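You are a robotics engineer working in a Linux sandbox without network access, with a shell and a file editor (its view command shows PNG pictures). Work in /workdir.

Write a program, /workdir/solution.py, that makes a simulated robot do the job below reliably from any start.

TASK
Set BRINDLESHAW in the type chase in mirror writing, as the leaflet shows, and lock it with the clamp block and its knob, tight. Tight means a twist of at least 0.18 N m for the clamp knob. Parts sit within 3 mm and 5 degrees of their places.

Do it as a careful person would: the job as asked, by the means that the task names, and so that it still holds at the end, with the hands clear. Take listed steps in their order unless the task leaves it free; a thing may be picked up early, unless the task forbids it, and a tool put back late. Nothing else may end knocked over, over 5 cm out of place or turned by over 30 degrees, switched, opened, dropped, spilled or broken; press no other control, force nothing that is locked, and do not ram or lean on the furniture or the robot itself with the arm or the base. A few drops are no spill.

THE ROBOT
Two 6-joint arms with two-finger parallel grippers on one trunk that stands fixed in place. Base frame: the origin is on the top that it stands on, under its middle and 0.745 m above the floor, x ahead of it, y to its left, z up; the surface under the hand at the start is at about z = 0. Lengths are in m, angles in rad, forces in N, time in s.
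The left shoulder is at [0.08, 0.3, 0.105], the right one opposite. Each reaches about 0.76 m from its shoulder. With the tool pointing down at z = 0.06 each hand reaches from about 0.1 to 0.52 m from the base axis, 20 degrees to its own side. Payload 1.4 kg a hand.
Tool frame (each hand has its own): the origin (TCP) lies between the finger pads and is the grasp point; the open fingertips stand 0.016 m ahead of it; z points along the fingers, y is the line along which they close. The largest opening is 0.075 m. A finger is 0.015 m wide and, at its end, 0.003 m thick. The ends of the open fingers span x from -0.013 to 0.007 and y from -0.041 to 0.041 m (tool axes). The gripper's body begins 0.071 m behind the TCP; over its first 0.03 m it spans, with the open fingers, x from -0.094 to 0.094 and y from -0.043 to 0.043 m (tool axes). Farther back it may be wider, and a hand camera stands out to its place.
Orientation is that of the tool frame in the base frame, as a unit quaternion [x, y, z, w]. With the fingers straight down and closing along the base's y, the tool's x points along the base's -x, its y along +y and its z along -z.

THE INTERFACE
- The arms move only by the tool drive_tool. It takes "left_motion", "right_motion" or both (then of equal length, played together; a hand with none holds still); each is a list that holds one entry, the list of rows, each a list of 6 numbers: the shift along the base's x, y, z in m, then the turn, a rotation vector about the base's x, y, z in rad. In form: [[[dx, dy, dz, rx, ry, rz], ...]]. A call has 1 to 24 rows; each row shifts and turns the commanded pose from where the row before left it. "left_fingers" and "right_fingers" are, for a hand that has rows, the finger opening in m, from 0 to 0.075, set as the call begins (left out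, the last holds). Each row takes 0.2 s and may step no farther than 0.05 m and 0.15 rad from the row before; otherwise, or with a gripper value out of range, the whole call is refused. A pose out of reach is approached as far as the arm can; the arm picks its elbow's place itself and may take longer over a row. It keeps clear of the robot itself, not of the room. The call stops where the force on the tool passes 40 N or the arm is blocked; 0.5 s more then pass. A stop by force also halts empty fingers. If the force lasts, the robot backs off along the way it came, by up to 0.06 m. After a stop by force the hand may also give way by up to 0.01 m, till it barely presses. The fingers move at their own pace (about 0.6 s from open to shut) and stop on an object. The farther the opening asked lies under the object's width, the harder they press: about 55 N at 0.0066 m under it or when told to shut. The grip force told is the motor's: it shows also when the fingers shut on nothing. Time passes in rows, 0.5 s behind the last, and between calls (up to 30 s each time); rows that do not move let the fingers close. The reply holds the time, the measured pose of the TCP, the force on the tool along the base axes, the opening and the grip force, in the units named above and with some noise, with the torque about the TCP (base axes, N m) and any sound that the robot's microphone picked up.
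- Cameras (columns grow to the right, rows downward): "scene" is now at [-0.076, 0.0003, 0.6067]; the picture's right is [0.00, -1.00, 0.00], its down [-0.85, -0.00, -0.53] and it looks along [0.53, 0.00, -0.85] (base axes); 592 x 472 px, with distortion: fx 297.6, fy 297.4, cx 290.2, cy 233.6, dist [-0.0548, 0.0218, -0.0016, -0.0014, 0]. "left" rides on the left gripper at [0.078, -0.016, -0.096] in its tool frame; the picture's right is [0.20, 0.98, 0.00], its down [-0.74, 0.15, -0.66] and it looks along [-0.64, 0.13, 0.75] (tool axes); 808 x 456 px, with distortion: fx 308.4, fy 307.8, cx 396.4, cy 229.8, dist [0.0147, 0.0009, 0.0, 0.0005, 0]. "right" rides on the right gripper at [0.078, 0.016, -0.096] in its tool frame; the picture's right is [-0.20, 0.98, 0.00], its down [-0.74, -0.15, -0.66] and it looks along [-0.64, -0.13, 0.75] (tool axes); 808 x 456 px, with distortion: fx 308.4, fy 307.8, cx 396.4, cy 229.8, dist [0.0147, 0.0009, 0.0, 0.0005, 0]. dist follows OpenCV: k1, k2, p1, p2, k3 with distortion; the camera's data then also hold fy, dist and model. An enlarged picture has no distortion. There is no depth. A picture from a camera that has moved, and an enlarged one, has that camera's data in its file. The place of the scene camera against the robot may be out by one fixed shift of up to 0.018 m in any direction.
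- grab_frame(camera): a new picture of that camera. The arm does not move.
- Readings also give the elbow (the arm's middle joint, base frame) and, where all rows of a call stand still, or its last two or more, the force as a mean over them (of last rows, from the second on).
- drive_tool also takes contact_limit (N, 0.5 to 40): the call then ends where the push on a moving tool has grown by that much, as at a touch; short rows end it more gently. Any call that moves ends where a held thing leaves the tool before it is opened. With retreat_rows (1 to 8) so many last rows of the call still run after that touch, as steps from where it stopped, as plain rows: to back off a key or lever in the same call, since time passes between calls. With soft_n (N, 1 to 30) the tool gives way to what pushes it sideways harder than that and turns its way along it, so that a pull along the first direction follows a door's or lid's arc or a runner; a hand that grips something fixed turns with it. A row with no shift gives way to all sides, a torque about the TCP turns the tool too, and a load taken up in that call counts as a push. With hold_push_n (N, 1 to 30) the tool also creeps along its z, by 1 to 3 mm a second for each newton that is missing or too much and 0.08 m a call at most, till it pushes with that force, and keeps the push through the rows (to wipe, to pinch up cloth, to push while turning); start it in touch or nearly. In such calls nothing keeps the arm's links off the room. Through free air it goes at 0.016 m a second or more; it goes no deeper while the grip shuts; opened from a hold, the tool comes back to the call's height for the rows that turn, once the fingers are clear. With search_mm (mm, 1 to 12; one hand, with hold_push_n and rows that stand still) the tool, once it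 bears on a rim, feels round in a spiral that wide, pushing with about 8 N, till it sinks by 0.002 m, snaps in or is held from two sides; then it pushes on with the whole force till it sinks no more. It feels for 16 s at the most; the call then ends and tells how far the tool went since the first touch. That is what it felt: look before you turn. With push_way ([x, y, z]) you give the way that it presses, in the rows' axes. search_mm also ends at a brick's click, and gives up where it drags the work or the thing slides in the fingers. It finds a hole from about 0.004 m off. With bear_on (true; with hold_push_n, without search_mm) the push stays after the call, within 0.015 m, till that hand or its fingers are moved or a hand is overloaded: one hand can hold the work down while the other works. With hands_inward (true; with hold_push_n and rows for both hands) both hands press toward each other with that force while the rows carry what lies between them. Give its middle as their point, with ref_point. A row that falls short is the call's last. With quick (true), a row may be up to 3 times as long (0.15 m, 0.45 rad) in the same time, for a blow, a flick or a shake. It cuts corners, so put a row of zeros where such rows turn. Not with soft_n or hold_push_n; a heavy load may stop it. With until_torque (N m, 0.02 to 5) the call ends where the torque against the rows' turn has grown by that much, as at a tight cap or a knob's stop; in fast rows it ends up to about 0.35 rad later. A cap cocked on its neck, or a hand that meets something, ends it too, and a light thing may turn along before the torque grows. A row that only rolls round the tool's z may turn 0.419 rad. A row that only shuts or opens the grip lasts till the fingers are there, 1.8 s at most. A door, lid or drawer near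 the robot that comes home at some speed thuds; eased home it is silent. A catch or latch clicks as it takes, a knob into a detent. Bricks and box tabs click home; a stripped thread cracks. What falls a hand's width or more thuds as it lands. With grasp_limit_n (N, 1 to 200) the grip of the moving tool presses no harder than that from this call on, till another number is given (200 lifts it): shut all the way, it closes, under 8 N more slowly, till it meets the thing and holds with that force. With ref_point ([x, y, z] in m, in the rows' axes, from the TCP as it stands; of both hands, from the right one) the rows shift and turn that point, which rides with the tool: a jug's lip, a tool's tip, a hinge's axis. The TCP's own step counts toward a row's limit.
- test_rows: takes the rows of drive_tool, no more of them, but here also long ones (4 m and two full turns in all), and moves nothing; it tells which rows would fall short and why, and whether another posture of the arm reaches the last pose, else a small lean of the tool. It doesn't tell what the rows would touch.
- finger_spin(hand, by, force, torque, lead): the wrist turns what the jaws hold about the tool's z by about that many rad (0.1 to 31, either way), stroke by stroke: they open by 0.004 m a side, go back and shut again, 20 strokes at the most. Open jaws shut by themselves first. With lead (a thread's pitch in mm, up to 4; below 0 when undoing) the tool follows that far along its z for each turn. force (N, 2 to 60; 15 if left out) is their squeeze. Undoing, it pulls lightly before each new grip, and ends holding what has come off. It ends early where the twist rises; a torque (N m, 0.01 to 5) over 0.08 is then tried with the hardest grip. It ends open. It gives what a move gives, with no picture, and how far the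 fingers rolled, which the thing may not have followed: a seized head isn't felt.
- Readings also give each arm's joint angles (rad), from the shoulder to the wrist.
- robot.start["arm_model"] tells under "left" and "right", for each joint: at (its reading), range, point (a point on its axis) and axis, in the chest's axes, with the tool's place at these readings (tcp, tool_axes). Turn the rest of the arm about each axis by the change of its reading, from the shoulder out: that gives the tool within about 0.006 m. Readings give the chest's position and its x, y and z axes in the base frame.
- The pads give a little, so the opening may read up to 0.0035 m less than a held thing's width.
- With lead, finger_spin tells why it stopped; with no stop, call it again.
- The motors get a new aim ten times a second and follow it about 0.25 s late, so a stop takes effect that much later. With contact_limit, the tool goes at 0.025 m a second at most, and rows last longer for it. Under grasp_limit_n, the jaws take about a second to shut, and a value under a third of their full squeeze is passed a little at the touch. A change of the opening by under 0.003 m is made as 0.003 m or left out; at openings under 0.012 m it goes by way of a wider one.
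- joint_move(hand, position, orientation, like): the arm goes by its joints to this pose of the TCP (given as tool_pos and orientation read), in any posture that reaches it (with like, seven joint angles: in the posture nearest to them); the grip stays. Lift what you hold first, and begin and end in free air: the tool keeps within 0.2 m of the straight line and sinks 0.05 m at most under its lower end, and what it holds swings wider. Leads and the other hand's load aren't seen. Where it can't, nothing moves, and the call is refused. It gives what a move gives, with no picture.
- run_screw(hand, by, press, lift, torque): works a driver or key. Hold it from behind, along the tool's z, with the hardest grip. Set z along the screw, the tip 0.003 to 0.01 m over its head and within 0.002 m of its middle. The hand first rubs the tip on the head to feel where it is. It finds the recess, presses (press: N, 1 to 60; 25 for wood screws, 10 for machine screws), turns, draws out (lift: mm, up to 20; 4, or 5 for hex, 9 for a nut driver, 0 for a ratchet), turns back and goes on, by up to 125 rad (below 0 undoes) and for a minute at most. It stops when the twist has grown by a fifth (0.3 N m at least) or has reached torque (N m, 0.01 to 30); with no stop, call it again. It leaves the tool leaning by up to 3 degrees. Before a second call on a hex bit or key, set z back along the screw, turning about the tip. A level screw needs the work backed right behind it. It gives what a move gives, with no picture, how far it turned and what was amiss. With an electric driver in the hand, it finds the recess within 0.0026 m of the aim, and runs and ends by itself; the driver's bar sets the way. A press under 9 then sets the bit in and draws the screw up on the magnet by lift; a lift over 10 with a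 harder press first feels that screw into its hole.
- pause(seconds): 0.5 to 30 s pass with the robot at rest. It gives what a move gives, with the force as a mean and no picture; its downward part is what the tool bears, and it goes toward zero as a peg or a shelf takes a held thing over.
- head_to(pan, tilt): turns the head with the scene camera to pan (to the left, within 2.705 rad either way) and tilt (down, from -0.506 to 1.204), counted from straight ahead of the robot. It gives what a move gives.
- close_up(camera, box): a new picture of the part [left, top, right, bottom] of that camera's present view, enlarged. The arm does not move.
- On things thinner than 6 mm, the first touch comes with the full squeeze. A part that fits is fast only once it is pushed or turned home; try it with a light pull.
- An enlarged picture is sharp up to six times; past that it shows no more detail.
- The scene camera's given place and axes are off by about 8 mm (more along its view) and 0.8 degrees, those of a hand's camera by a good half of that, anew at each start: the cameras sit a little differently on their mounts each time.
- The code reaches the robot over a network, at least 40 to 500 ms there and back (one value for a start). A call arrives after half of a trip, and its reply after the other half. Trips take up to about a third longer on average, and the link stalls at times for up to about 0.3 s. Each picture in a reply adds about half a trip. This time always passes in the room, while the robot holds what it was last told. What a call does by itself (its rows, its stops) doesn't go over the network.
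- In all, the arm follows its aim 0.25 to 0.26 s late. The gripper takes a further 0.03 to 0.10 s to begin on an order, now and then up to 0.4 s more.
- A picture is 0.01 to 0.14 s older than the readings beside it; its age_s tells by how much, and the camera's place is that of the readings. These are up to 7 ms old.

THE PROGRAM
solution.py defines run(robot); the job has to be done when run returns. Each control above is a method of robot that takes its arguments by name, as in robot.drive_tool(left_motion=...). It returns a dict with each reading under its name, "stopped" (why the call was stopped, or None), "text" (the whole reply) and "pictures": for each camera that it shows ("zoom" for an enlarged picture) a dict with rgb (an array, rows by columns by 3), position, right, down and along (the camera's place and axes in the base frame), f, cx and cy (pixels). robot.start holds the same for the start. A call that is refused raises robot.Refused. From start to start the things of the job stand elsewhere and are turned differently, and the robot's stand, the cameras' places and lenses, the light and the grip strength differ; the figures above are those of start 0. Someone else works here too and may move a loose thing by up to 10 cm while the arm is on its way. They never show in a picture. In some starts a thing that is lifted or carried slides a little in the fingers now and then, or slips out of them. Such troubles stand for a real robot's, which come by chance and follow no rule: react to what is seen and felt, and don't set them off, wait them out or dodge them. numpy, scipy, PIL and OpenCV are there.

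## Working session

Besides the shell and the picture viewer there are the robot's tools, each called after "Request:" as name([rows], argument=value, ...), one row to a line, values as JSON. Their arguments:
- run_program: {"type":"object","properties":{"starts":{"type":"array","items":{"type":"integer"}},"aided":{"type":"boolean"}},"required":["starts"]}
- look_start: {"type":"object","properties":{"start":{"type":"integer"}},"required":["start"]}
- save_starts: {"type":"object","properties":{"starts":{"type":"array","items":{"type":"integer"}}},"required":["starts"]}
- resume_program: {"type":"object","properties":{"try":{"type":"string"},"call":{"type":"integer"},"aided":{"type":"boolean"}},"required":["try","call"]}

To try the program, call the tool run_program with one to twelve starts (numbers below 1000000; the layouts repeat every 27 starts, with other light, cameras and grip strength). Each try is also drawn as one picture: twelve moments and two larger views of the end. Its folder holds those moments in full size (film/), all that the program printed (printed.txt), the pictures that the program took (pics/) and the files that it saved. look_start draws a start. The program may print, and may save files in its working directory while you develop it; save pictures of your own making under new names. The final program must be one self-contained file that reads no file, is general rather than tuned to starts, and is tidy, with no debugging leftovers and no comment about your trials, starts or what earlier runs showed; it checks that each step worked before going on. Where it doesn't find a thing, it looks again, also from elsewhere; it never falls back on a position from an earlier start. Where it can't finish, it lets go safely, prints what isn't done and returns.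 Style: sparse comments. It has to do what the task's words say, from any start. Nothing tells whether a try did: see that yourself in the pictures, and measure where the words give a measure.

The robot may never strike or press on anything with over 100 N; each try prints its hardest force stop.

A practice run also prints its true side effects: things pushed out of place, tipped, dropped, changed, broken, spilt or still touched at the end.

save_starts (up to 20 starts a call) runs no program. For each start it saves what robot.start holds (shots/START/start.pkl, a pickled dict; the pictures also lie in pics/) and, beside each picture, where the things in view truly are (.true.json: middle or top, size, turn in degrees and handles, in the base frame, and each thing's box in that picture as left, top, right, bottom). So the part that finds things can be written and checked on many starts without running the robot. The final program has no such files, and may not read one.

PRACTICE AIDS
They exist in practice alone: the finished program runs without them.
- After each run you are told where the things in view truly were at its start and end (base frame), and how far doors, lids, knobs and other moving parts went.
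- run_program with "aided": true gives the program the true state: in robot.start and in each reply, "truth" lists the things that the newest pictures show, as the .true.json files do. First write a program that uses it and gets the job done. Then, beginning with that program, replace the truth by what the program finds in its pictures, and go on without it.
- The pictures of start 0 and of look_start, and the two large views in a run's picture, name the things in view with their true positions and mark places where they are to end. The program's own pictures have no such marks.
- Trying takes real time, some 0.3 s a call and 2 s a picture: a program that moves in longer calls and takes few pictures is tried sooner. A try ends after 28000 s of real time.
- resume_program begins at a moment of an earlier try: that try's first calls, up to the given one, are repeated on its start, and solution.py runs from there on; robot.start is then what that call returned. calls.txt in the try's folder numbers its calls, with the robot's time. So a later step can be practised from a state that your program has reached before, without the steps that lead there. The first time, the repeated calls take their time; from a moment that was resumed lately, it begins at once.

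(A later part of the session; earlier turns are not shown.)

```bash
cd /workdir; cat src/job.py
```

```text
WORD = "BRINDLESHAW"
SLIDE = 6 * MM
TIGHT = 0.4


def place_of(name):
    """Where a part belongs, in the frame of the chase."""
    if name == "block":
        return pose((STUD_X - HOLE_X, 0, FLOOR))
    if name == "knob":
        return pose((STUD_X, 0, FLOOR + BLOCK[2]))
    k = WORD.index(name)
    play = (1.6 + 0.05 * k) * MM
    return pose((CHANNEL_END - play - sum(WIDTH[c] for c in WORD[:k]) - WIDTH[name] / 2, 0, FLOOR))


class Job(Planner):
    def go(self, arm, q, fingers=None):
        arm.reset_aim()
        steps = self.route(arm, q)
        arm.move(steps[:-1] + [q + arm.lead(q - arm.q)] * 2, fingers=fingers)

    def travel(self, arm, t, fingers=None):
        self.park(self.other(arm))
        self.go(arm, arm.joints(t), fingers)

    def park(self, arm):
        q = self.rest(arm)
        if np.abs(q - arm.q).max() > 0.1:
            self.go(arm, q)

    def viewpoints(self):
        """Moves the head and the arms from one place to look from to the next."""
        for pan in (0, 0.8, -0.8):
            self.head.turn(pan)
            yield self.head
        for headings in ((0.9, 0.1, -0.7), (1.7, -1.4)):
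            for arm in self.arms:
                self.park(arm)
            for pan in (-0.8, 0, 0.8, 1.7, -1.7):
                self.head.turn(pan)
                yield self.head
            for arm in self.arms:
                for heading in headings:
                    try:
                        self.park(self.other(arm))
                        q = arm.joints(perch(arm.name, heading))
                        if self.clearance(arm, q, arm.opening, self.fixtures()) > 0.02:
                            self.go(arm, q)
                            yield arm
                    except Trouble:
                        continue
                    self.head.turn(SIDE[arm.name] * 0.8)
                    yield self.head

    def search(self, *names):
        known = self.world.things
        if set(names) <= set(known()):
            return
        for camera in self.viewpoints():
            self.scan(camera, {*WIDTH, *SPOTTERS, "card"} - set(known()) - set(self.row) - {a.holds for a in self.arms})
            if set(names) <= set(known()):
                return
        raise Trouble("not found: " + ", ".join(set(names) - set(known())))

    def survey(self):
        w, everything = self.world, {*WIDTH, *SPOTTERS, "card"}
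        for arm in self.arms:
            arm.calibrate()
        for pan in (0, 0.8, -0.8, -1.7, -2.6, 1.7, 2.6):
            if abs(pan) < 1 or "card" not in w:
                self.head.turn(pan)
                self.scan(self.head, everything - set(w.things()) | {"card"})
        for arm in self.arms:
            self.park(arm)
        for arm in self.arms:
            for heading in (0.9, 0.1, -0.7):
                q = arm.joints(perch(arm.name, heading))
                if self.clearance(arm, q, arm.opening, self.fixtures()) > 0.03:
                    self.go(arm, q)
                    if not arm.calibrated:
                        arm.calibrate()
                    self.scan(arm, everything - {"card"})
            self.park(arm)
        for pan in (-0.8, 0, 0.8):
            self.head.turn(pan)
            self.scan(self.head, everything - set(w.things()) | {"card", "chase"})
            self.map_clutter(self.look(self.head))

    def map_clutter(self, view):
        g = Ground(view, 0.008, 0.015)
        warm = g.tint((1, 0, -1))
        for i, j in np.argwhere(g.seen & (warm > g.usual(warm) + 0.09)):
            xy = g.low + g.step * np.array([j, i])
            if min(apart(pose((*xy, 0)), t) for t in self.world.things().values()) < 0.12:
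                self.clutter.append((xy, 0.012))

    def spot_again(self, arm, name):
        """Looks at a thing from close by; if it is not there, searches for it."""
        w = self.world
        at = apply(w[name], (0, 0, 0.015))
        if name == "chase":
            views = [self.look(arm, apply(arm.tool, (0, 0, 0.03)), 0.05), self.look(arm)]
            seen = self.follow(name, views)
        elif name in WIDTH:
            seen = name in self.read_letters(self.look(arm, at, 0.045), at, 0.04, set(WIDTH))
        else:
            seen = self.follow(name, [self.look(arm, at, 0.045)])
        if not seen and name not in self.scan(arm, {name}):
            w.forget(name)
            raise Trouble(f"{name} is not where it was")

    def goal(self, name):
        return self.world["chase"] @ place_of(name)

    def ways_to_set(self, name):
        """(cost, arm, grip) for all that can put a part in its place, the cheapest first."""
        if name != "knob":
            return self.ways_to_hold(name, self.goal(name), True)
        arcs = [(arm, lean, self.arc(arm, self.goal(name)[:3, 3], grasp(name, 0, lean, True)))
                for arm in self.arms for lean in KNOB_LEANS]
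        return sorted(((arc[0] + abs(lean) + 0.1 * (k % 3 > 0), arm, grasp(name, k * math.pi / 6, lean, True))
                       for arm, lean, arc in arcs if arc for k in range(12)), key=lambda way: way[0])

    def choose(self, name):
        """The arm and the grip with which to take a part up."""
        here = self.world[name]
        ways = [(cost + effort, arm, g) for cost, arm, g in self.ways_to_set(name)
                for effort in [self.effort(arm, here, g, self.surroundings(arm), 0.04)] if effort is not None]
        ways = sorted(((cost + self.crowding(arm, name, g), arm, g) for cost, arm, g in ways), key=lambda way: way[0])
        if ways and ways[0][0] < 2.5:
            note("direct", name, ways[0][1].name, round(ways[0][0], 2), rotvec(ways[0][2]))
            return ways[0][1:]
        firsts = sorted(((cost + self.crowding(arm, name, g), arm, g)
                         for cost, arm, g in self.ways_to_hold(name, here, False)), key=lambda way: way[0])
        for cost, arm, g in firsts[:6]:
            relay = self.relay_for(name, arm, g)
            if relay and not (ways and ways[0][0] < cost + relay[0] + 1):
                note("relay", name, arm.name, round(cost, 2), rotvec(g), round(relay[0], 2), relay[1][:2, 3] * 1e3)
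                return arm, g
        if ways or firsts:
            return (ways or firsts)[0][1:]
        raise Trouble(f"no arm can take {name}")

    def relay_for(self, name, arm, g):
        onward = self.ways_to_set(name)[:4]
        return self.relay(name, arm, g, onward, self.goal(name)[:2, 3]) if onward else None

    def pick(self, name):
        w = self.world
        self.search(name, "chase")
        arm, g = self.choose(name)
        width, planned = width_in(name, g), w[name]
        self.travel(arm, carried(planned) @ g, fingers=width + 0.024)
        self.spot_again(arm, name)
        if name == "knob":
            g = pose(r=(0, 0, yaw_of(planned) - yaw_of(w[name]))) @ g
        if apart(planned, w[name]) > 0.03 or self.effort(arm, w[name], g, self.surroundings(arm), 0.04) is None:
            raise Trouble(f"{name} lies elsewhere")
        above = size_of(name)[2] + 0.005 - finger_reach(g, 0)[0]
        for _ in range(3):
            arm.settle(lift(above) @ w[name] @ g, tries=2)
            wanted = w[name] @ g
            if not self.follow(name, [self.look(arm, apply(w[name], (0, 0, 0.015)), 0.03)]):
                raise Trouble(f"{name} is not under the hand")
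            if name == "knob":
                g = pose(r=(0, 0, yaw_of(wanted) - yaw_of(w[name] @ g))) @ g
            if np.linalg.norm(difference(lift(above) @ w[name] @ g, arm.tool, np.zeros(3))[:2]) < 0.9 * MM:
                break
        arm.line(w[name] @ g)
        note("at grasp", difference(w[name] @ g, arm.tool, np.zeros(3)) * U)
        arm.grip(max(width - 0.008, 0), 5)
        note("gripped", arm.opening, arm.squeeze)
        if abs(arm.opening - width) > 0.004 or arm.squeeze < 15:
            raise Trouble(f"{name} is not between the fingers")
        arm.holds, arm.in_hand = name, inv(arm.tool) @ w[name]
        arm.in_hand[1, 3] -= apply(arm.in_hand, (0, 0, 0.015))[1]
        arm.line(lift(CARRY - w[name][2, 3]) @ arm.tool, 0.012)
        w.forget(name)
        self.check_held(arm)
        return arm

    def check_held(self, arm, view=None):
        view = view or self.look(arm, apply(arm.tool @ arm.in_hand, (0, 0, 0.012)), 0.03 + 0.02 * (arm.holds == "block"))
        if not self.sight_held(arm, view):
            raise Trouble(f"{arm.holds} is not seen in the hand")

    def release(self, arm):
        arm.relax()
        name, t = arm.holds, arm.tool @ arm.in_hand
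        arm.grip(arm.opening + 0.01)
        arm.holds = None
        arm.line(lift(CARRY - t[2, 3] + 0.004) @ arm.tool, 0.01)
        return name, t

    def set_down(self, arm):
        """Puts the held part on a free place, from where it can be taken another way."""
        w, name = self.world, arm.holds
        for _ in range(4):
            relay = self.relay_for(name, arm, inv(arm.in_hand))
            if not relay:
                raise Trouble(f"no place to put {name} down")
            t = relay[1]
            self.travel(arm, carried(t) @ inv(arm.in_hand))
            view = self.look(arm, t[:3, 3], 0.06)
            if max(self.wood_around(view, t, radius) for radius in (0.012, 0.025, 0.035)) < 0.15:
                break
            self.clutter.append((t[:2, 3], 0.012))
        self.check_held(arm)
        arm.line(lift(0.01) @ t @ inv(arm.in_hand), 0.01)
        arm.line(lift(-0.002) @ t @ inv(arm.in_hand), 0.004)
        _, t = self.release(arm)
        w.put(name, pose((*t[:2, 3], 0), (0, 0, yaw_of(t))), standing(0.003, 0.04))
        self.facing[name] = yaw_of(t)
        self.spot_again(arm, name)

    def held_in_chase(self, arm):
        """Looks at the chase and at the held part, and tells how the part lies in the chase."""
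        views = [self.look(arm, apply(arm.tool, (0, 0, 0.02)), 0.045)]
        self.check_held(arm, views[0])
        if not self.follow("chase", views + [self.look(arm)]):
            raise Trouble("the chase is not under the hand")
        t = inv(self.world["chase"]) @ arm.tool @ arm.in_hand
        note("IN CHASE", difference(place_of(arm.holds), t, np.zeros(3)) * U, arm.force)
        return t

    def tool_for(self, arm, t):
        return self.world["chase"] @ t @ inv(arm.in_hand)

    def felt_in_chase(self, arm):
        return (inv(self.world["chase"]) @ arm.tool @ arm.in_hand)[:3, 3]

    def hover(self, arm, t, tolerance):
        """Holds the part still at t in the chase's frame, within the tolerances along x and y."""
        for k in range(6):
            arm.settle(self.tool_for(arm, t), min(tolerance), 3)
            miss = difference(pose(t[:3, 3]), pose(self.held_in_chase(arm)[:3, 3]), np.zeros(3))
            if (np.abs(miss[:2]) < np.add(tolerance, 0.1 * MM * k)).all():
                return
        raise Trouble(f"{arm.holds} does not come to rest over its place")

    def approach(self, arm, t):
        self.travel(arm, self.tool_for(arm, carried(t)))
        self.spot_again(arm, "chase")
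        self.check_held(arm)

    def set_letter(self, arm):
        name = arm.holds
        place = place_of(name)
        free = min([place[0, 3] - 2 * MM] + [t[0, 3] - (WIDTH[c] + WIDTH[name]) / 2 for c, t in self.row.items()])
        back = pose((free - SLIDE + 2 * MM, 0, FLOOR))
        self.approach(arm, back)
        for _ in range(4):
            self.hover(arm, lift(0.015) @ back, (2 * MM, 0.9 * MM))
            arm.line(self.tool_for(arm, lift(MM) @ back))
            if self.felt_in_chase(arm)[2] < FLOOR + 0.0045:
                break
            arm.line(lift(0.012) @ arm.tool)
        else:
            raise Trouble(f"{name} does not go into the chase")
        self.slide(arm)
        self.leave_in_chase(arm)

    def slide(self, arm):
        """Moves the held letter along the chase's floor to its place."""
        place = place_of(arm.holds)
        tolerance = (0.7 if arm.holds == WORD[-1] else 1.3) * MM
        ahead, looked = 1.5 * MM, False
        for _ in range(9):
            short = place[0, 3] - self.felt_in_chase(arm)[0]
            note("slide", round(short * 1e3, 1), round(ahead * 1e3, 1), self.felt_in_chase(arm)[1:] * 1e3 - (0, 12.4), arm.force)
            if abs(short) > tolerance:
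                if short * ahead < 0:
                    ahead = math.copysign(MM, short)
                arm.line(self.tool_for(arm, pose((ahead, 0, MM)) @ place), 0.003)
                ahead, looked = ahead + math.copysign(0.8 * MM, short), False
            elif looked:
                break
            else:
                arm.relax()
                self.held_in_chase(arm)
                looked = True

    def leave_in_chase(self, arm):
        w = self.world
        name, t = self.release(arm)
        x = (inv(w["chase"]) @ t)[0, 3]
        self.row[name] = pose((x, 0, FLOOR))
        views = [self.look(arm, apply(t, (0, 0, 0.02)), 0.04), self.look(arm)]
        self.follow("chase", views)
        fit = self.fit(views[:1], name, w["chase"] @ self.row[name], np.diag([MM, MM / 2, MM / 2, 0.01, 0.01, 0.02]) ** 2)
        miss = difference(w["chase"] @ place_of(name), fit.pose, np.zeros(3))
        note("SET", name, round(fit.support, 2), fit.count, miss * U)
        self.row[name] = pose((place_of(name)[0, 3] + miss[0], 0, FLOOR))

    def set_block(self, arm):
        place = place_of("block")
        self.approach(arm, place)
        for _ in range(5):
            self.hover(arm, lift(STUD_TOP - FLOOR + 0.003) @ place, (0.5 * MM, 0.5 * MM))
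            arm.line(self.tool_for(arm, lift(STUD_TOP - FLOOR - 0.008) @ place), 0.003)
            if self.felt_in_chase(arm)[2] < STUD_TOP - 0.004:
                break
            arm.line(lift(0.008) @ arm.tool)
        else:
            raise Trouble("the block does not go over the stud")
        arm.line(self.tool_for(arm, lift(-MM) @ place), 0.004)
        note("block down", self.felt_in_chase(arm) * 1e3)
        self.leave_in_chase(arm)

    def knob_arc(self, arm):
        g = inv(arm.in_hand)
        return self.arc(arm, self.goal("knob")[:3, 3], pose(r=(0, 0, -yaw_of(g))) @ g)

    def set_knob(self, arm):
        _, first, last = self.knob_arc(arm)

        def on_stud(height):
            return pose((STUD_X, 0, STUD_TOP + height), (0, 0, first - yaw_of(inv(arm.in_hand)) - yaw_of(self.world["chase"])))
        self.approach(arm, on_stud(0))
        self.hover(arm, on_stud(0.003), (0.5 * MM, 0.5 * MM))
        arm.line(self.tool_for(arm, on_stud(-0.004)), 0.003)
        self.tighten(arm, first, last)

    def tighten(self, arm, first, last):
        """Runs the knob down the stud stroke by stroke, with a light grip, and then turns it tight."""
        w, g = self.world, inv(arm.in_hand)
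        g = pose(r=(0, 0, -yaw_of(g))) @ g
        w.put("knob", arm.tool @ arm.in_hand, standing(0.002, 0.1) + (0, 0, 0.001, 0, 0, 0))
        arm.holds = None

        def heading():
            middle = (first + last) / 2
            return middle + math.remainder(yaw_of(arm.tool) - middle, 2 * math.pi)

        def sweep(a, b, z=0.0):
            return arm.along([pose(w["knob"][:3, 3] + (0, 0, z), (0, 0, yaw)) @ g
                              for yaw in np.linspace(a, b, int(abs(a - b) / 0.11) + 2)])

        def regrip(force, look):
            w["knob"][2, 3] -= PITCH * (first - heading()) / (2 * math.pi)
            arm.grip(2 * KNOB_R + 0.014, 2)
            arm.move(sweep(heading(), first))
            if look:
                w.loosen("knob", [MM, MM, MM / 2, 0, 0, 0.1])
                if not self.follow("knob", [self.look(arm, apply(w["knob"], (0, 0, 0.015)), 0.04)]):
                    raise Trouble("the knob is not on the stud")
            wanted = pose(w["knob"][:3, 3], (0, 0, first)) @ g
            note("knob", w["knob"][:3, 3] * 1e3, "miss", difference(wanted, arm.tool, np.zeros(3)) * U)
            if np.linalg.norm((wanted - arm.tool)[:3, 3]) > 2.5 * MM:
                arm.line(wanted)
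            arm.grip(0, 6, grasp_limit_n=force)

        def turn_tight():
            twists = [0.0]
            for yaw in np.arange(first, max(last, first - 0.8), -0.035):
                arm.move(sweep(yaw, yaw - 0.035)[-1:] * 2)
                twists.append(arm.twist)
                note("final", round(heading() - first, 3), arm.force, arm.twist, (arm.aim - arm.q) * 1e3, state())
                if np.mean(twists[-3:]) > TIGHT or len(twists) > 5 and np.mean(twists[-3:]) < 0.13:
                    break
            return np.mean(twists[-3:]) > TIGHT

        def state():
            return str([(t["yaw"], t["centre"]) for n, t in LOG.truth.items() if "knob" in n or "chase" in n])
        for stroke in range(int(60 / (first - last))):
            stopped = arm.drive(sweep(first, last, -0.002 * (stroke == 0)), until_torque=0.17)
            note("stroke", stroke, bool(stopped), round(heading() - last, 2), arm.force, arm.twist, state())
            if stopped and stroke:
                regrip(200, True)
                if turn_tight():
                    break
            regrip(12, stroke % 4 == 0)
        arm.relax()
        arm.grip(2 * KNOB_R + 0.014, 4, grasp_limit_n=200)
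        self.row["knob"] = place_of("knob")
        arm.line(lift(0.04) @ arm.tool, 0.01)

    def can_set(self, arm):
        name, g = arm.holds, inv(arm.in_hand)
        if name == "knob":
            return abs(g[2, 1]) < 0.1 and self.knob_arc(arm) is not None
        low, _, front = finger_reach(g, SHOULDER)
        note("grip low, front", round(low * 1e3, 1), round((size_of(name)[0] / 2 - front) * 1e3, 1))
        return (abs(g[1, 1]) > 0.9 and 9.5 * MM < low < 17 * MM and front < size_of(name)[0] / 2 + 0.3 * MM
                and self.effort(arm, self.goal(name), g, self.surroundings(arm), 0.03) is not None)

    def recover(self):
        for arm in self.arms:
            if arm.holds and arm.squeeze < 10:
                self.world.forget(arm.holds)
                arm.holds = None
            if not arm.holds and arm.tool[2, 3] < 0.06:
                arm.grip(max(arm.opening + 0.01, 0.035))
            if arm.tool[2, 3] < 0.075:
                arm.drive(arm.straight(lift(0.082 - arm.tool[2, 3]) @ arm.tool, 0.01))

    def bring(self, name):
        for _ in range(6):
            try:
                arm = next((arm for arm in self.arms if arm.holds), None) or self.pick(name)
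                self.search("chase")
                if not self.can_set(arm):
                    self.set_down(arm)
                    continue
                {"block": self.set_block, "knob": self.set_knob}.get(name, self.set_letter)(arm)
                return True
            except Trouble as trouble:
                note("TROUBLE", str(trouble))
                self.recover()
        return False


def run(robot):
    job = Job(robot)
    job.survey()
    for name in PARTS:
        if not job.bring(name):
            print("Not done:", name)
            break
    for arm in job.arms:
        job.park(arm)
    job.head.turn(math.atan2(job.world["chase"][1, 3], job.world["chase"][0, 3]))
```

```bash
cd /workdir; cat src/kin.py src/view.py src/track.py src/solids.py
```

```text
import math
from collections import namedtuple
from functools import lru_cache
from itertools import takewhile

import cv2
import numpy as np
from scipy.ndimage import gaussian_filter1d, maximum_filter1d
from scipy.spatial.transform import Rotation

SIDE = {"left": 1.0, "right": -1.0}
SHOULDER_R, SHOULDER_Z = 0.02, 0.105
UPPER, FORE, FORE_BEND, WRIST = 0.264, 0.25224, 0.2402, 0.0739
TCP_X, TCP_Z = 0.0441, 0.1663
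Q_LOW = np.array([-2.583, -1.535, 0.26, -1.535, 0.035, -2.059])
Q_HIGH = np.array([3.019, 2.059, 3.054, 1.535, 3.106, 2.059])


def rot(v):
    return cv2.Rodrigues(np.asarray(v, float))[0]


def rotvec(m):
    return Rotation.from_matrix(m[:3, :3]).as_rotvec()


def pose(p=(0, 0, 0), r=(0, 0, 0)):
    t = np.eye(4)
    t[:3, :3] = r if np.ndim(r) == 2 else rot(r)
    t[:3, 3] = p
    return t


def inv(t):
    return pose(-t[:3, :3].T @ t[:3, 3], t[:3, :3].T)


def apply(t, p):
    return np.asarray(p, float) @ t[:3, :3].T + t[:3, 3]


def chain(hand, q):
    s = SIDE[hand]
    base = pose((0.06, 0.3 * s, SHOULDER_Z), (0, 0, -s * q[0]))
    upper = base @ pose((SHOULDER_R, 0, 0), (0, q[1], 0))
    fore = upper @ pose((0, 0, UPPER), (0, q[2], 0))
    wrist = fore @ pose((-FORE * math.sin(FORE_BEND), 0, FORE * math.cos(FORE_BEND)), (0, q[3], 0))
    swing = wrist @ pose((0, 0, WRIST), (-s * (q[4] - math.pi / 2), 0, 0))
    roll = swing @ pose(r=(0, 0, -s * q[5]))
    return base, upper, fore, wrist, swing, roll, roll @ pose((TCP_X, 0, TCP_Z))


def forward(hand, q):
    return chain(hand, q)[-1]


def inverse(hand, t):
    """The joints for a tool pose; the arm is stretched out if the pose is beyond its reach."""
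    s = SIDE[hand]
    w = apply(t, (-TCP_X, 0, -TCP_Z)) - (0.06, 0.3 * s, SHOULDER_Z)
    heading = math.atan2(w[1], w[0])
    m = rot((0, 0, -heading)) @ t[:3, :3]
    pitch = math.atan2(m[0, 2], m[2, 2]) % (2 * math.pi)
    swing = -math.asin(np.clip(m[1, 2], -1, 1))
    roll = math.atan2(m[1, 0], m[1, 1])
    r = math.hypot(w[0], w[1]) - SHOULDER_R - WRIST * math.sin(pitch)
    z = w[2] - WRIST * math.cos(pitch)
    c = np.clip((r * r + z * z - UPPER ** 2 - FORE ** 2) / (2 * UPPER * FORE), -1, 1)
    bend = math.acos(c)
    lift = math.atan2(r, z) - math.atan2(FORE * math.sin(bend), UPPER + FORE * c)
    elbow = bend + FORE_BEND
    return np.array([-s * heading, lift, elbow, pitch - lift - elbow, math.pi / 2 - s * swing, -s * roll])


class View:
    """A picture, seen from where its camera is believed to be."""

    def __init__(self, pic, camera):
        self.camera = camera
        self.rgb = np.asarray(pic["rgb"], np.float32)
        self.root = np.sqrt(self.rgb + 8)
        self.h, self.w = self.rgb.shape[:2]
        self.f = np.array([pic["f"], pic.get("fy", pic["f"])])
        self.c = np.array([pic["cx"], pic["cy"]])
        self.dist = np.array(pic.get("dist", np.zeros(5)), float)
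        self.hidden = np.zeros((self.h, self.w), np.float32)

    @property
    def eye(self):
        return self.camera.eye

    def pixels(self, p):
        z = np.maximum(p[..., 2], 1e-3)
        x, y = p[..., 0] / z, p[..., 1] / z
        k1, k2, p1, p2 = self.dist[:4]
        r = np.minimum(x * x + y * y, 4.0)
        g = 1 + k1 * r + k2 * r * r
        return np.stack([x * g + 2 * p1 * x * y + p2 * (r + 2 * x * x),
                         y * g + p1 * (r + 2 * y * y) + 2 * p2 * x * y], -1) * self.f + self.c

    def project(self, p):
        return self.pixels(apply(inv(self.eye), p))

    def on_level(self, uv, z):
        k = np.array([[self.f[0], 0, self.c[0]], [0, self.f[1], self.c[1]], [0, 0, 1]])
        xy = cv2.undistortPoints(np.asarray(uv, float).reshape(-1, 1, 2), k, self.dist).reshape(-1, 2)
        eye = self.eye
        d = np.column_stack([xy, np.ones(len(xy))]) @ eye[:3, :3].T
        return eye[:3, 3] + d * ((z - eye[2, 3]) / np.minimum(d[:, 2], -1e-3))[:, None]

    def inside(self, uv, margin=0.0):
        u, v = uv[..., 0], uv[..., 1]
        return (u > margin) & (u < self.w - 1 - margin) & (v > margin) & (v < self.h - 1 - margin)

    def sample(self, uv, image):
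        uv = np.clip(uv, -1e4, 1e4).astype(np.float32)
        return cv2.remap(image, uv[..., 0], uv[..., 1], cv2.INTER_LINEAR)

    def colours(self, points, blur=0.0):
        """The colours at a grid of points in the room, and which of them are in view."""
        uv = self.project(points)
        rgb = cv2.GaussianBlur(self.rgb, (0, 0), blur) if blur > 0.5 else self.rgb
        return self.sample(uv, rgb), self.inside(uv, 1) & (self.sample(uv, self.hidden) < 0.5)

    def hide(self, solids):
        uv = np.stack(np.meshgrid(np.arange(2, self.w, 5), np.arange(2, self.h, 5)), -1)
        hit = shadowed(self.on_level(uv, 0.02), self.eye[:3, 3], solids).reshape(uv.shape[:2])
        self.hidden = np.maximum(self.hidden, cv2.resize(hit.astype(np.float32), (self.w, self.h)))


# Edge samples are rows of (point, tangent, colour change to the tangent's left; zeros for any change).
def edge(a, b, step, change=(0, 0, 0), trim=0.0008):
    a, b = np.asarray(a, float), np.asarray(b, float)
    length = np.linalg.norm(b - a)
    n = max(int((length - 2 * trim) / step), 0) + 1
    way = (b - a) / length
    s = (np.arange(n) + 0.5) / n * (length - 2 * trim) + trim
    return np.column_stack([a + s[:, None] * way, np.tile(np.r_[way, change], (n, 1))])


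def shadowed(points, eye, boxes):
    hit = np.zeros(len(points), bool)
    for frame, low, high in boxes:
        back = inv(frame)
        p = apply(back, points)
        d = apply(back, eye) - p
        d[np.abs(d) < 1e-9] = 1e-9
        a, b = (np.asarray(low) - p) / d, (np.asarray(high) - p) / d
        near, far = np.minimum(a, b).max(1), np.maximum(a, b).min(1)
        hit |= (near < far) & (far > 0) & (near < 1)
    return hit


def shifted(t, d, pivot):
    """The pose t after a small shift and turn d, in its own axes and about pivot."""
    m = rot(d[3:])
    return t @ pose(d[:3] + pivot - m @ pivot, m)


def difference(a, b, pivot):
    d = inv(a) @ b
    return np.r_[apply(d, pivot) - pivot, rotvec(d)]


class Scan:
    """Edge strength across each model edge, and how the edges move with the pose."""
    STEP, GRAIN = 0.5, 0.06

    def __init__(self, view, model, t, pivot, cov, widest):
        seen = inv(view.eye) @ t
        e = model(inv(seen)[:3, 3])
        p = apply(seen, e[:, :3])
        uv = view.pixels(p)
        keep = view.inside(uv, 4) & (p[:, 2] > 0.03)
        if keep.any():
            keep &= view.sample(uv[None], view.hidden)[0] < 0.5
        e, p, uv = e[keep], p[keep], uv[keep]
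        self.count, self.edges, self.uv = len(e), e, uv
        if not self.count:
            return
        grad = np.stack([view.pixels(p + 1e-5 * seen[:3, k]) - uv for k in range(3)], -1) / 1e-5
        along = np.einsum("nik,nk->ni", grad, e[:, 3:6])
        along /= np.linalg.norm(along, axis=1, keepdims=True) + 1e-9
        self.normal = np.column_stack([along[:, 1], -along[:, 0]])
        g = np.einsum("ni,nik->nk", self.normal, grad)
        self.jac = np.column_stack([g, np.cross(e[:, :3] - pivot, g)])
        spread = np.sqrt(np.einsum("ni,ij,nj->n", self.jac, cov, self.jac))
        self.half = int(np.clip(3 * np.percentile(spread, 80), 3, widest) / self.STEP) + 4
        s = np.arange(-self.half, self.half + 1) * self.STEP
        line = uv[:, None] + self.normal[:, None] * s[:, None]
        colour = sum(view.sample(line + along[:, None] * k, view.root) for k in (-1.5, 0, 1.5)) / 3
        change = gaussian_filter1d(colour, 1.6, axis=1, order=1, mode="nearest") / self.STEP
        signed = np.maximum(np.einsum("nsc,nc->ns", change, e[:, 6:9]), 0)
        self.strength = np.where(e[:, 6:9].any(1)[:, None], signed, np.linalg.norm(change, axis=2) / 1.7)
        self.strength *= view.inside(line, 2)
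        a, b, c = self.strength[:, :-2], self.strength[:, 1:-1], self.strength[:, 2:]
        self.peak = np.where((b > a) & (b >= c), b * b / (b * b + self.GRAIN ** 2), 0)
        self.peak[self.peak < 0.25] = 0
        self.offset = s[1:-1] + self.STEP * 0.5 * (a - c) / np.minimum(a - 2 * b + c, -1e-6)
        self.peak *= np.sqrt(b / (maximum_filter1d(b, 11, axis=1) + 1e-6))

    def field(self, blur):
        s = (np.arange(self.peak.shape[1]) - self.half + 1) * self.STEP
        out = np.zeros_like(self.peak)
        rows = np.arange(self.count)
        for j in np.argsort(-self.peak, axis=1)[:, :8].T:
            bump = np.exp(-0.5 * ((s - self.offset[rows, j][:, None]) / blur) ** 2)
            out = np.maximum(out, self.peak[rows, j][:, None] * bump)
        return out

    def score(self, field, d):
        j = np.rint(d @ self.jac.T / self.STEP).astype(int) + self.half - 1
        return field[np.arange(self.count), np.clip(j, 0, field.shape[1] - 1)].sum(1)

    def match(self, d, blur):
        miss = self.offset - (self.jac @ d)[:, None]
        w = self.peak * np.exp(-0.5 * np.minimum((miss / blur) ** 2, 60))
        j = w.argmax(1)
        rows = np.arange(self.count)
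        return miss[rows, j], w[rows, j]


Fit = namedtuple("Fit", "pose info pull support count")


def track(views, model, t, cov, pivot=(0, 0, 0), widest=30, rounds=3):
    """Fits a model's edges to pictures, from the pose t with covariance cov."""
    pivot = np.asarray(pivot, float)
    rng = np.random.default_rng(0)
    first, prior, open_cov = t, np.linalg.inv(cov), cov
    for turn in range(rounds):
        scans = [s for s in (Scan(v, model, t, pivot, open_cov, widest) for v in views) if s.count]
        count = sum(s.count for s in scans)
        if count < 8:
            return Fit(first, np.zeros((6, 6)), np.zeros(6), 0.0, count)
        gone = difference(first, t, pivot)
        worth = min(1.0, 40 / count)
        best, cloud = np.zeros(6), open_cov
        for _ in range(7):
            spread = np.median(np.concatenate([np.einsum("ni,ij,nj->n", s.jac, cloud, s.jac) for s in scans])) ** 0.5
            if spread < 0.7:
                break
            d = best + rng.standard_normal((700, 6)) @ np.linalg.cholesky(cloud).T
            d[0] = best
            value = worth * sum(s.score(s.field(max(0.9, 0.35 * spread)), d) for s in scans)
            value -= 0.15 * np.einsum("ni,ij,nj->n", d + gone, prior, d + gone)
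            top = d[np.argsort(-value)[:30]]
            best = top[:4].mean(0)
            cloud = 0.85 * (top - best).T @ (top - best) / len(top) + 0.1 * cloud
        if turn < rounds - 1:
            fields = [s.field(1.0) for s in scans]
            steps = np.linspace(-3, 3, 121)[:, None]
            for way in np.diag(np.sqrt(np.diag(open_cov))):
                d = best + steps * way
                value = worth * sum(s.score(f, d) for s, f in zip(scans, fields))
                best = d[np.argmax(value - 0.15 * np.einsum("ni,ij,nj->n", d + gone, prior, d + gone))]
        for blur in (2.0, 1.5, 1.2, 1.0, 0.8, 0.8):
            info, pull, support = np.zeros((6, 6)), np.zeros(6), 0.0
            for s in scans:
                miss, w = s.match(best, blur)
                info += (s.jac.T * w) @ s.jac * worth / 0.25
                pull += s.jac.T @ (w * miss) * worth / 0.25
                support += w.sum()
            best = best + np.linalg.solve(info + prior, pull - prior @ (best + gone))
        t = shifted(t, best, pivot)
        open_cov = np.linalg.inv(info / 300 + prior) + 0.15 * np.diag(np.diag(cov)) * (turn == 0)
    return Fit(t, info, prior @ difference(first, t, pivot), support / count, count)


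# Solids are boxes (frame, low corner, high corner).
CARD_WIDTH, CARD_SLANT, CARD_FOOT, CARD_HEIGHT = 0.42, 0.297, 0.0965, 0.265
CARD_FACE = pose((0, -CARD_FOOT, 0), (-math.acos(CARD_HEIGHT / CARD_SLANT), 0, 0))
MAST = [(np.eye(4), (-0.05, -0.05, 0), (0.05, 0.05, 0.045)),
        (pose(r=(0, -0.33, 0)), (-0.025, -0.022, 0), (0.04, 0.022, 0.5))]
LINKS = ((0, (-0.045, -0.04, -0.105), (0.055, 0.04, 0.04)),
         (1, (-0.036, -0.04, 0), (0.036, 0.04, 0.17)),
         (1, (-0.04, -0.052, 0.17), (0.04, 0.052, 0.30)),
         (2, (-0.09, -0.045, -0.03), (0.0, 0.045, 0.10)),
         (2, (-0.092, -0.038, 0.10), (-0.028, 0.038, 0.275)),
         (3, (-0.035, -0.04, 0), (0.065, 0.04, 0.10)),
         (6, (-0.078, -0.034, -0.15), (-0.01, 0.034, -0.08)),
         (6, (-0.094, -0.045, -0.101), (0.01, 0.045, -0.06)),
         (6, (0.01, -0.034, -0.122), (0.1, 0.034, -0.078)))


def card_solids(t):
    return [(t @ CARD_FACE, (-CARD_WIDTH / 2, 0, 0), (CARD_WIDTH / 2, 0.05, CARD_SLANT)),
            (t, (-CARD_WIDTH / 2, 0, 0), (CARD_WIDTH / 2, CARD_FOOT, 0.19))]


def arm_solids(hand, q, opening):
    frames = chain(hand, q)
    side = opening / 2
    return [(frames[k], low, high) for k, low, high in LINKS] + [
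        (frames[6], (-0.062, -side - 0.034, -0.08), (0.007, side + 0.034, -0.035)),
        (frames[6], (-0.04, -side - 0.016, -0.035), (0.007, side + 0.016, -0.008)),
        (frames[6], (-0.018, -side - 0.007, -0.008), (0.007, side + 0.007, 0.016))]


def grown(solids, by):
    return [(frame, np.subtract(low, by), np.add(high, by)) for frame, low, high in solids]


def size_of(name):
    if name in WIDTH:
        return np.array([WIDTH[name], DEPTH, FACE])
    return {"block": BLOCK, "knob": np.array([2 * KNOB_R, 2 * KNOB_R, KNOB_H])}[name]


def solids_of(name, t):
    if name == "card":
        return card_solids(t)
    if name == "chase":
        return [(t, (-CHASE_END, -CHASE_SIDE, 0), (CHASE_END, CHASE_SIDE, FLOOR)),
                (t, (-CHASE_END, -WALL_OUT, 0), (CHASE_END, WALL_OUT, WALL_TOP)),
                (t, (STUD_X - STUD_R, -STUD_R, 0), (STUD_X + STUD_R, STUD_R, STUD_TOP))]
    x, y, z = size_of(name)
    return [(t, (-x / 2, -y / 2, 0), (x / 2, y / 2, z))]


@lru_cache(None)
def skin(low, high):
    sides = [np.linspace(a, b, int((b - a) / 0.035) + 2) for a, b in zip(low, high)]
    p = np.stack(np.meshgrid(*sides), -1).reshape(-1, 3)
    return p[((p == low) | (p == high)).any(1)]


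def points_of(solids):
    return np.vstack([apply(frame, skin(tuple(low), tuple(high))) for frame, low, high in solids])


def distance(points, solids):
    """The least distance from the points to the solids; below zero inside one."""
    least = 1.0
    for frame, low, high in solids:
        p = (points - frame[:3, 3]) @ frame[:3, :3]
        out = np.maximum(low - p, p - high)
        least = min(least, (np.linalg.norm(np.maximum(out, 0), axis=1) + np.minimum(out.max(1), 0)).min())
    return least
```

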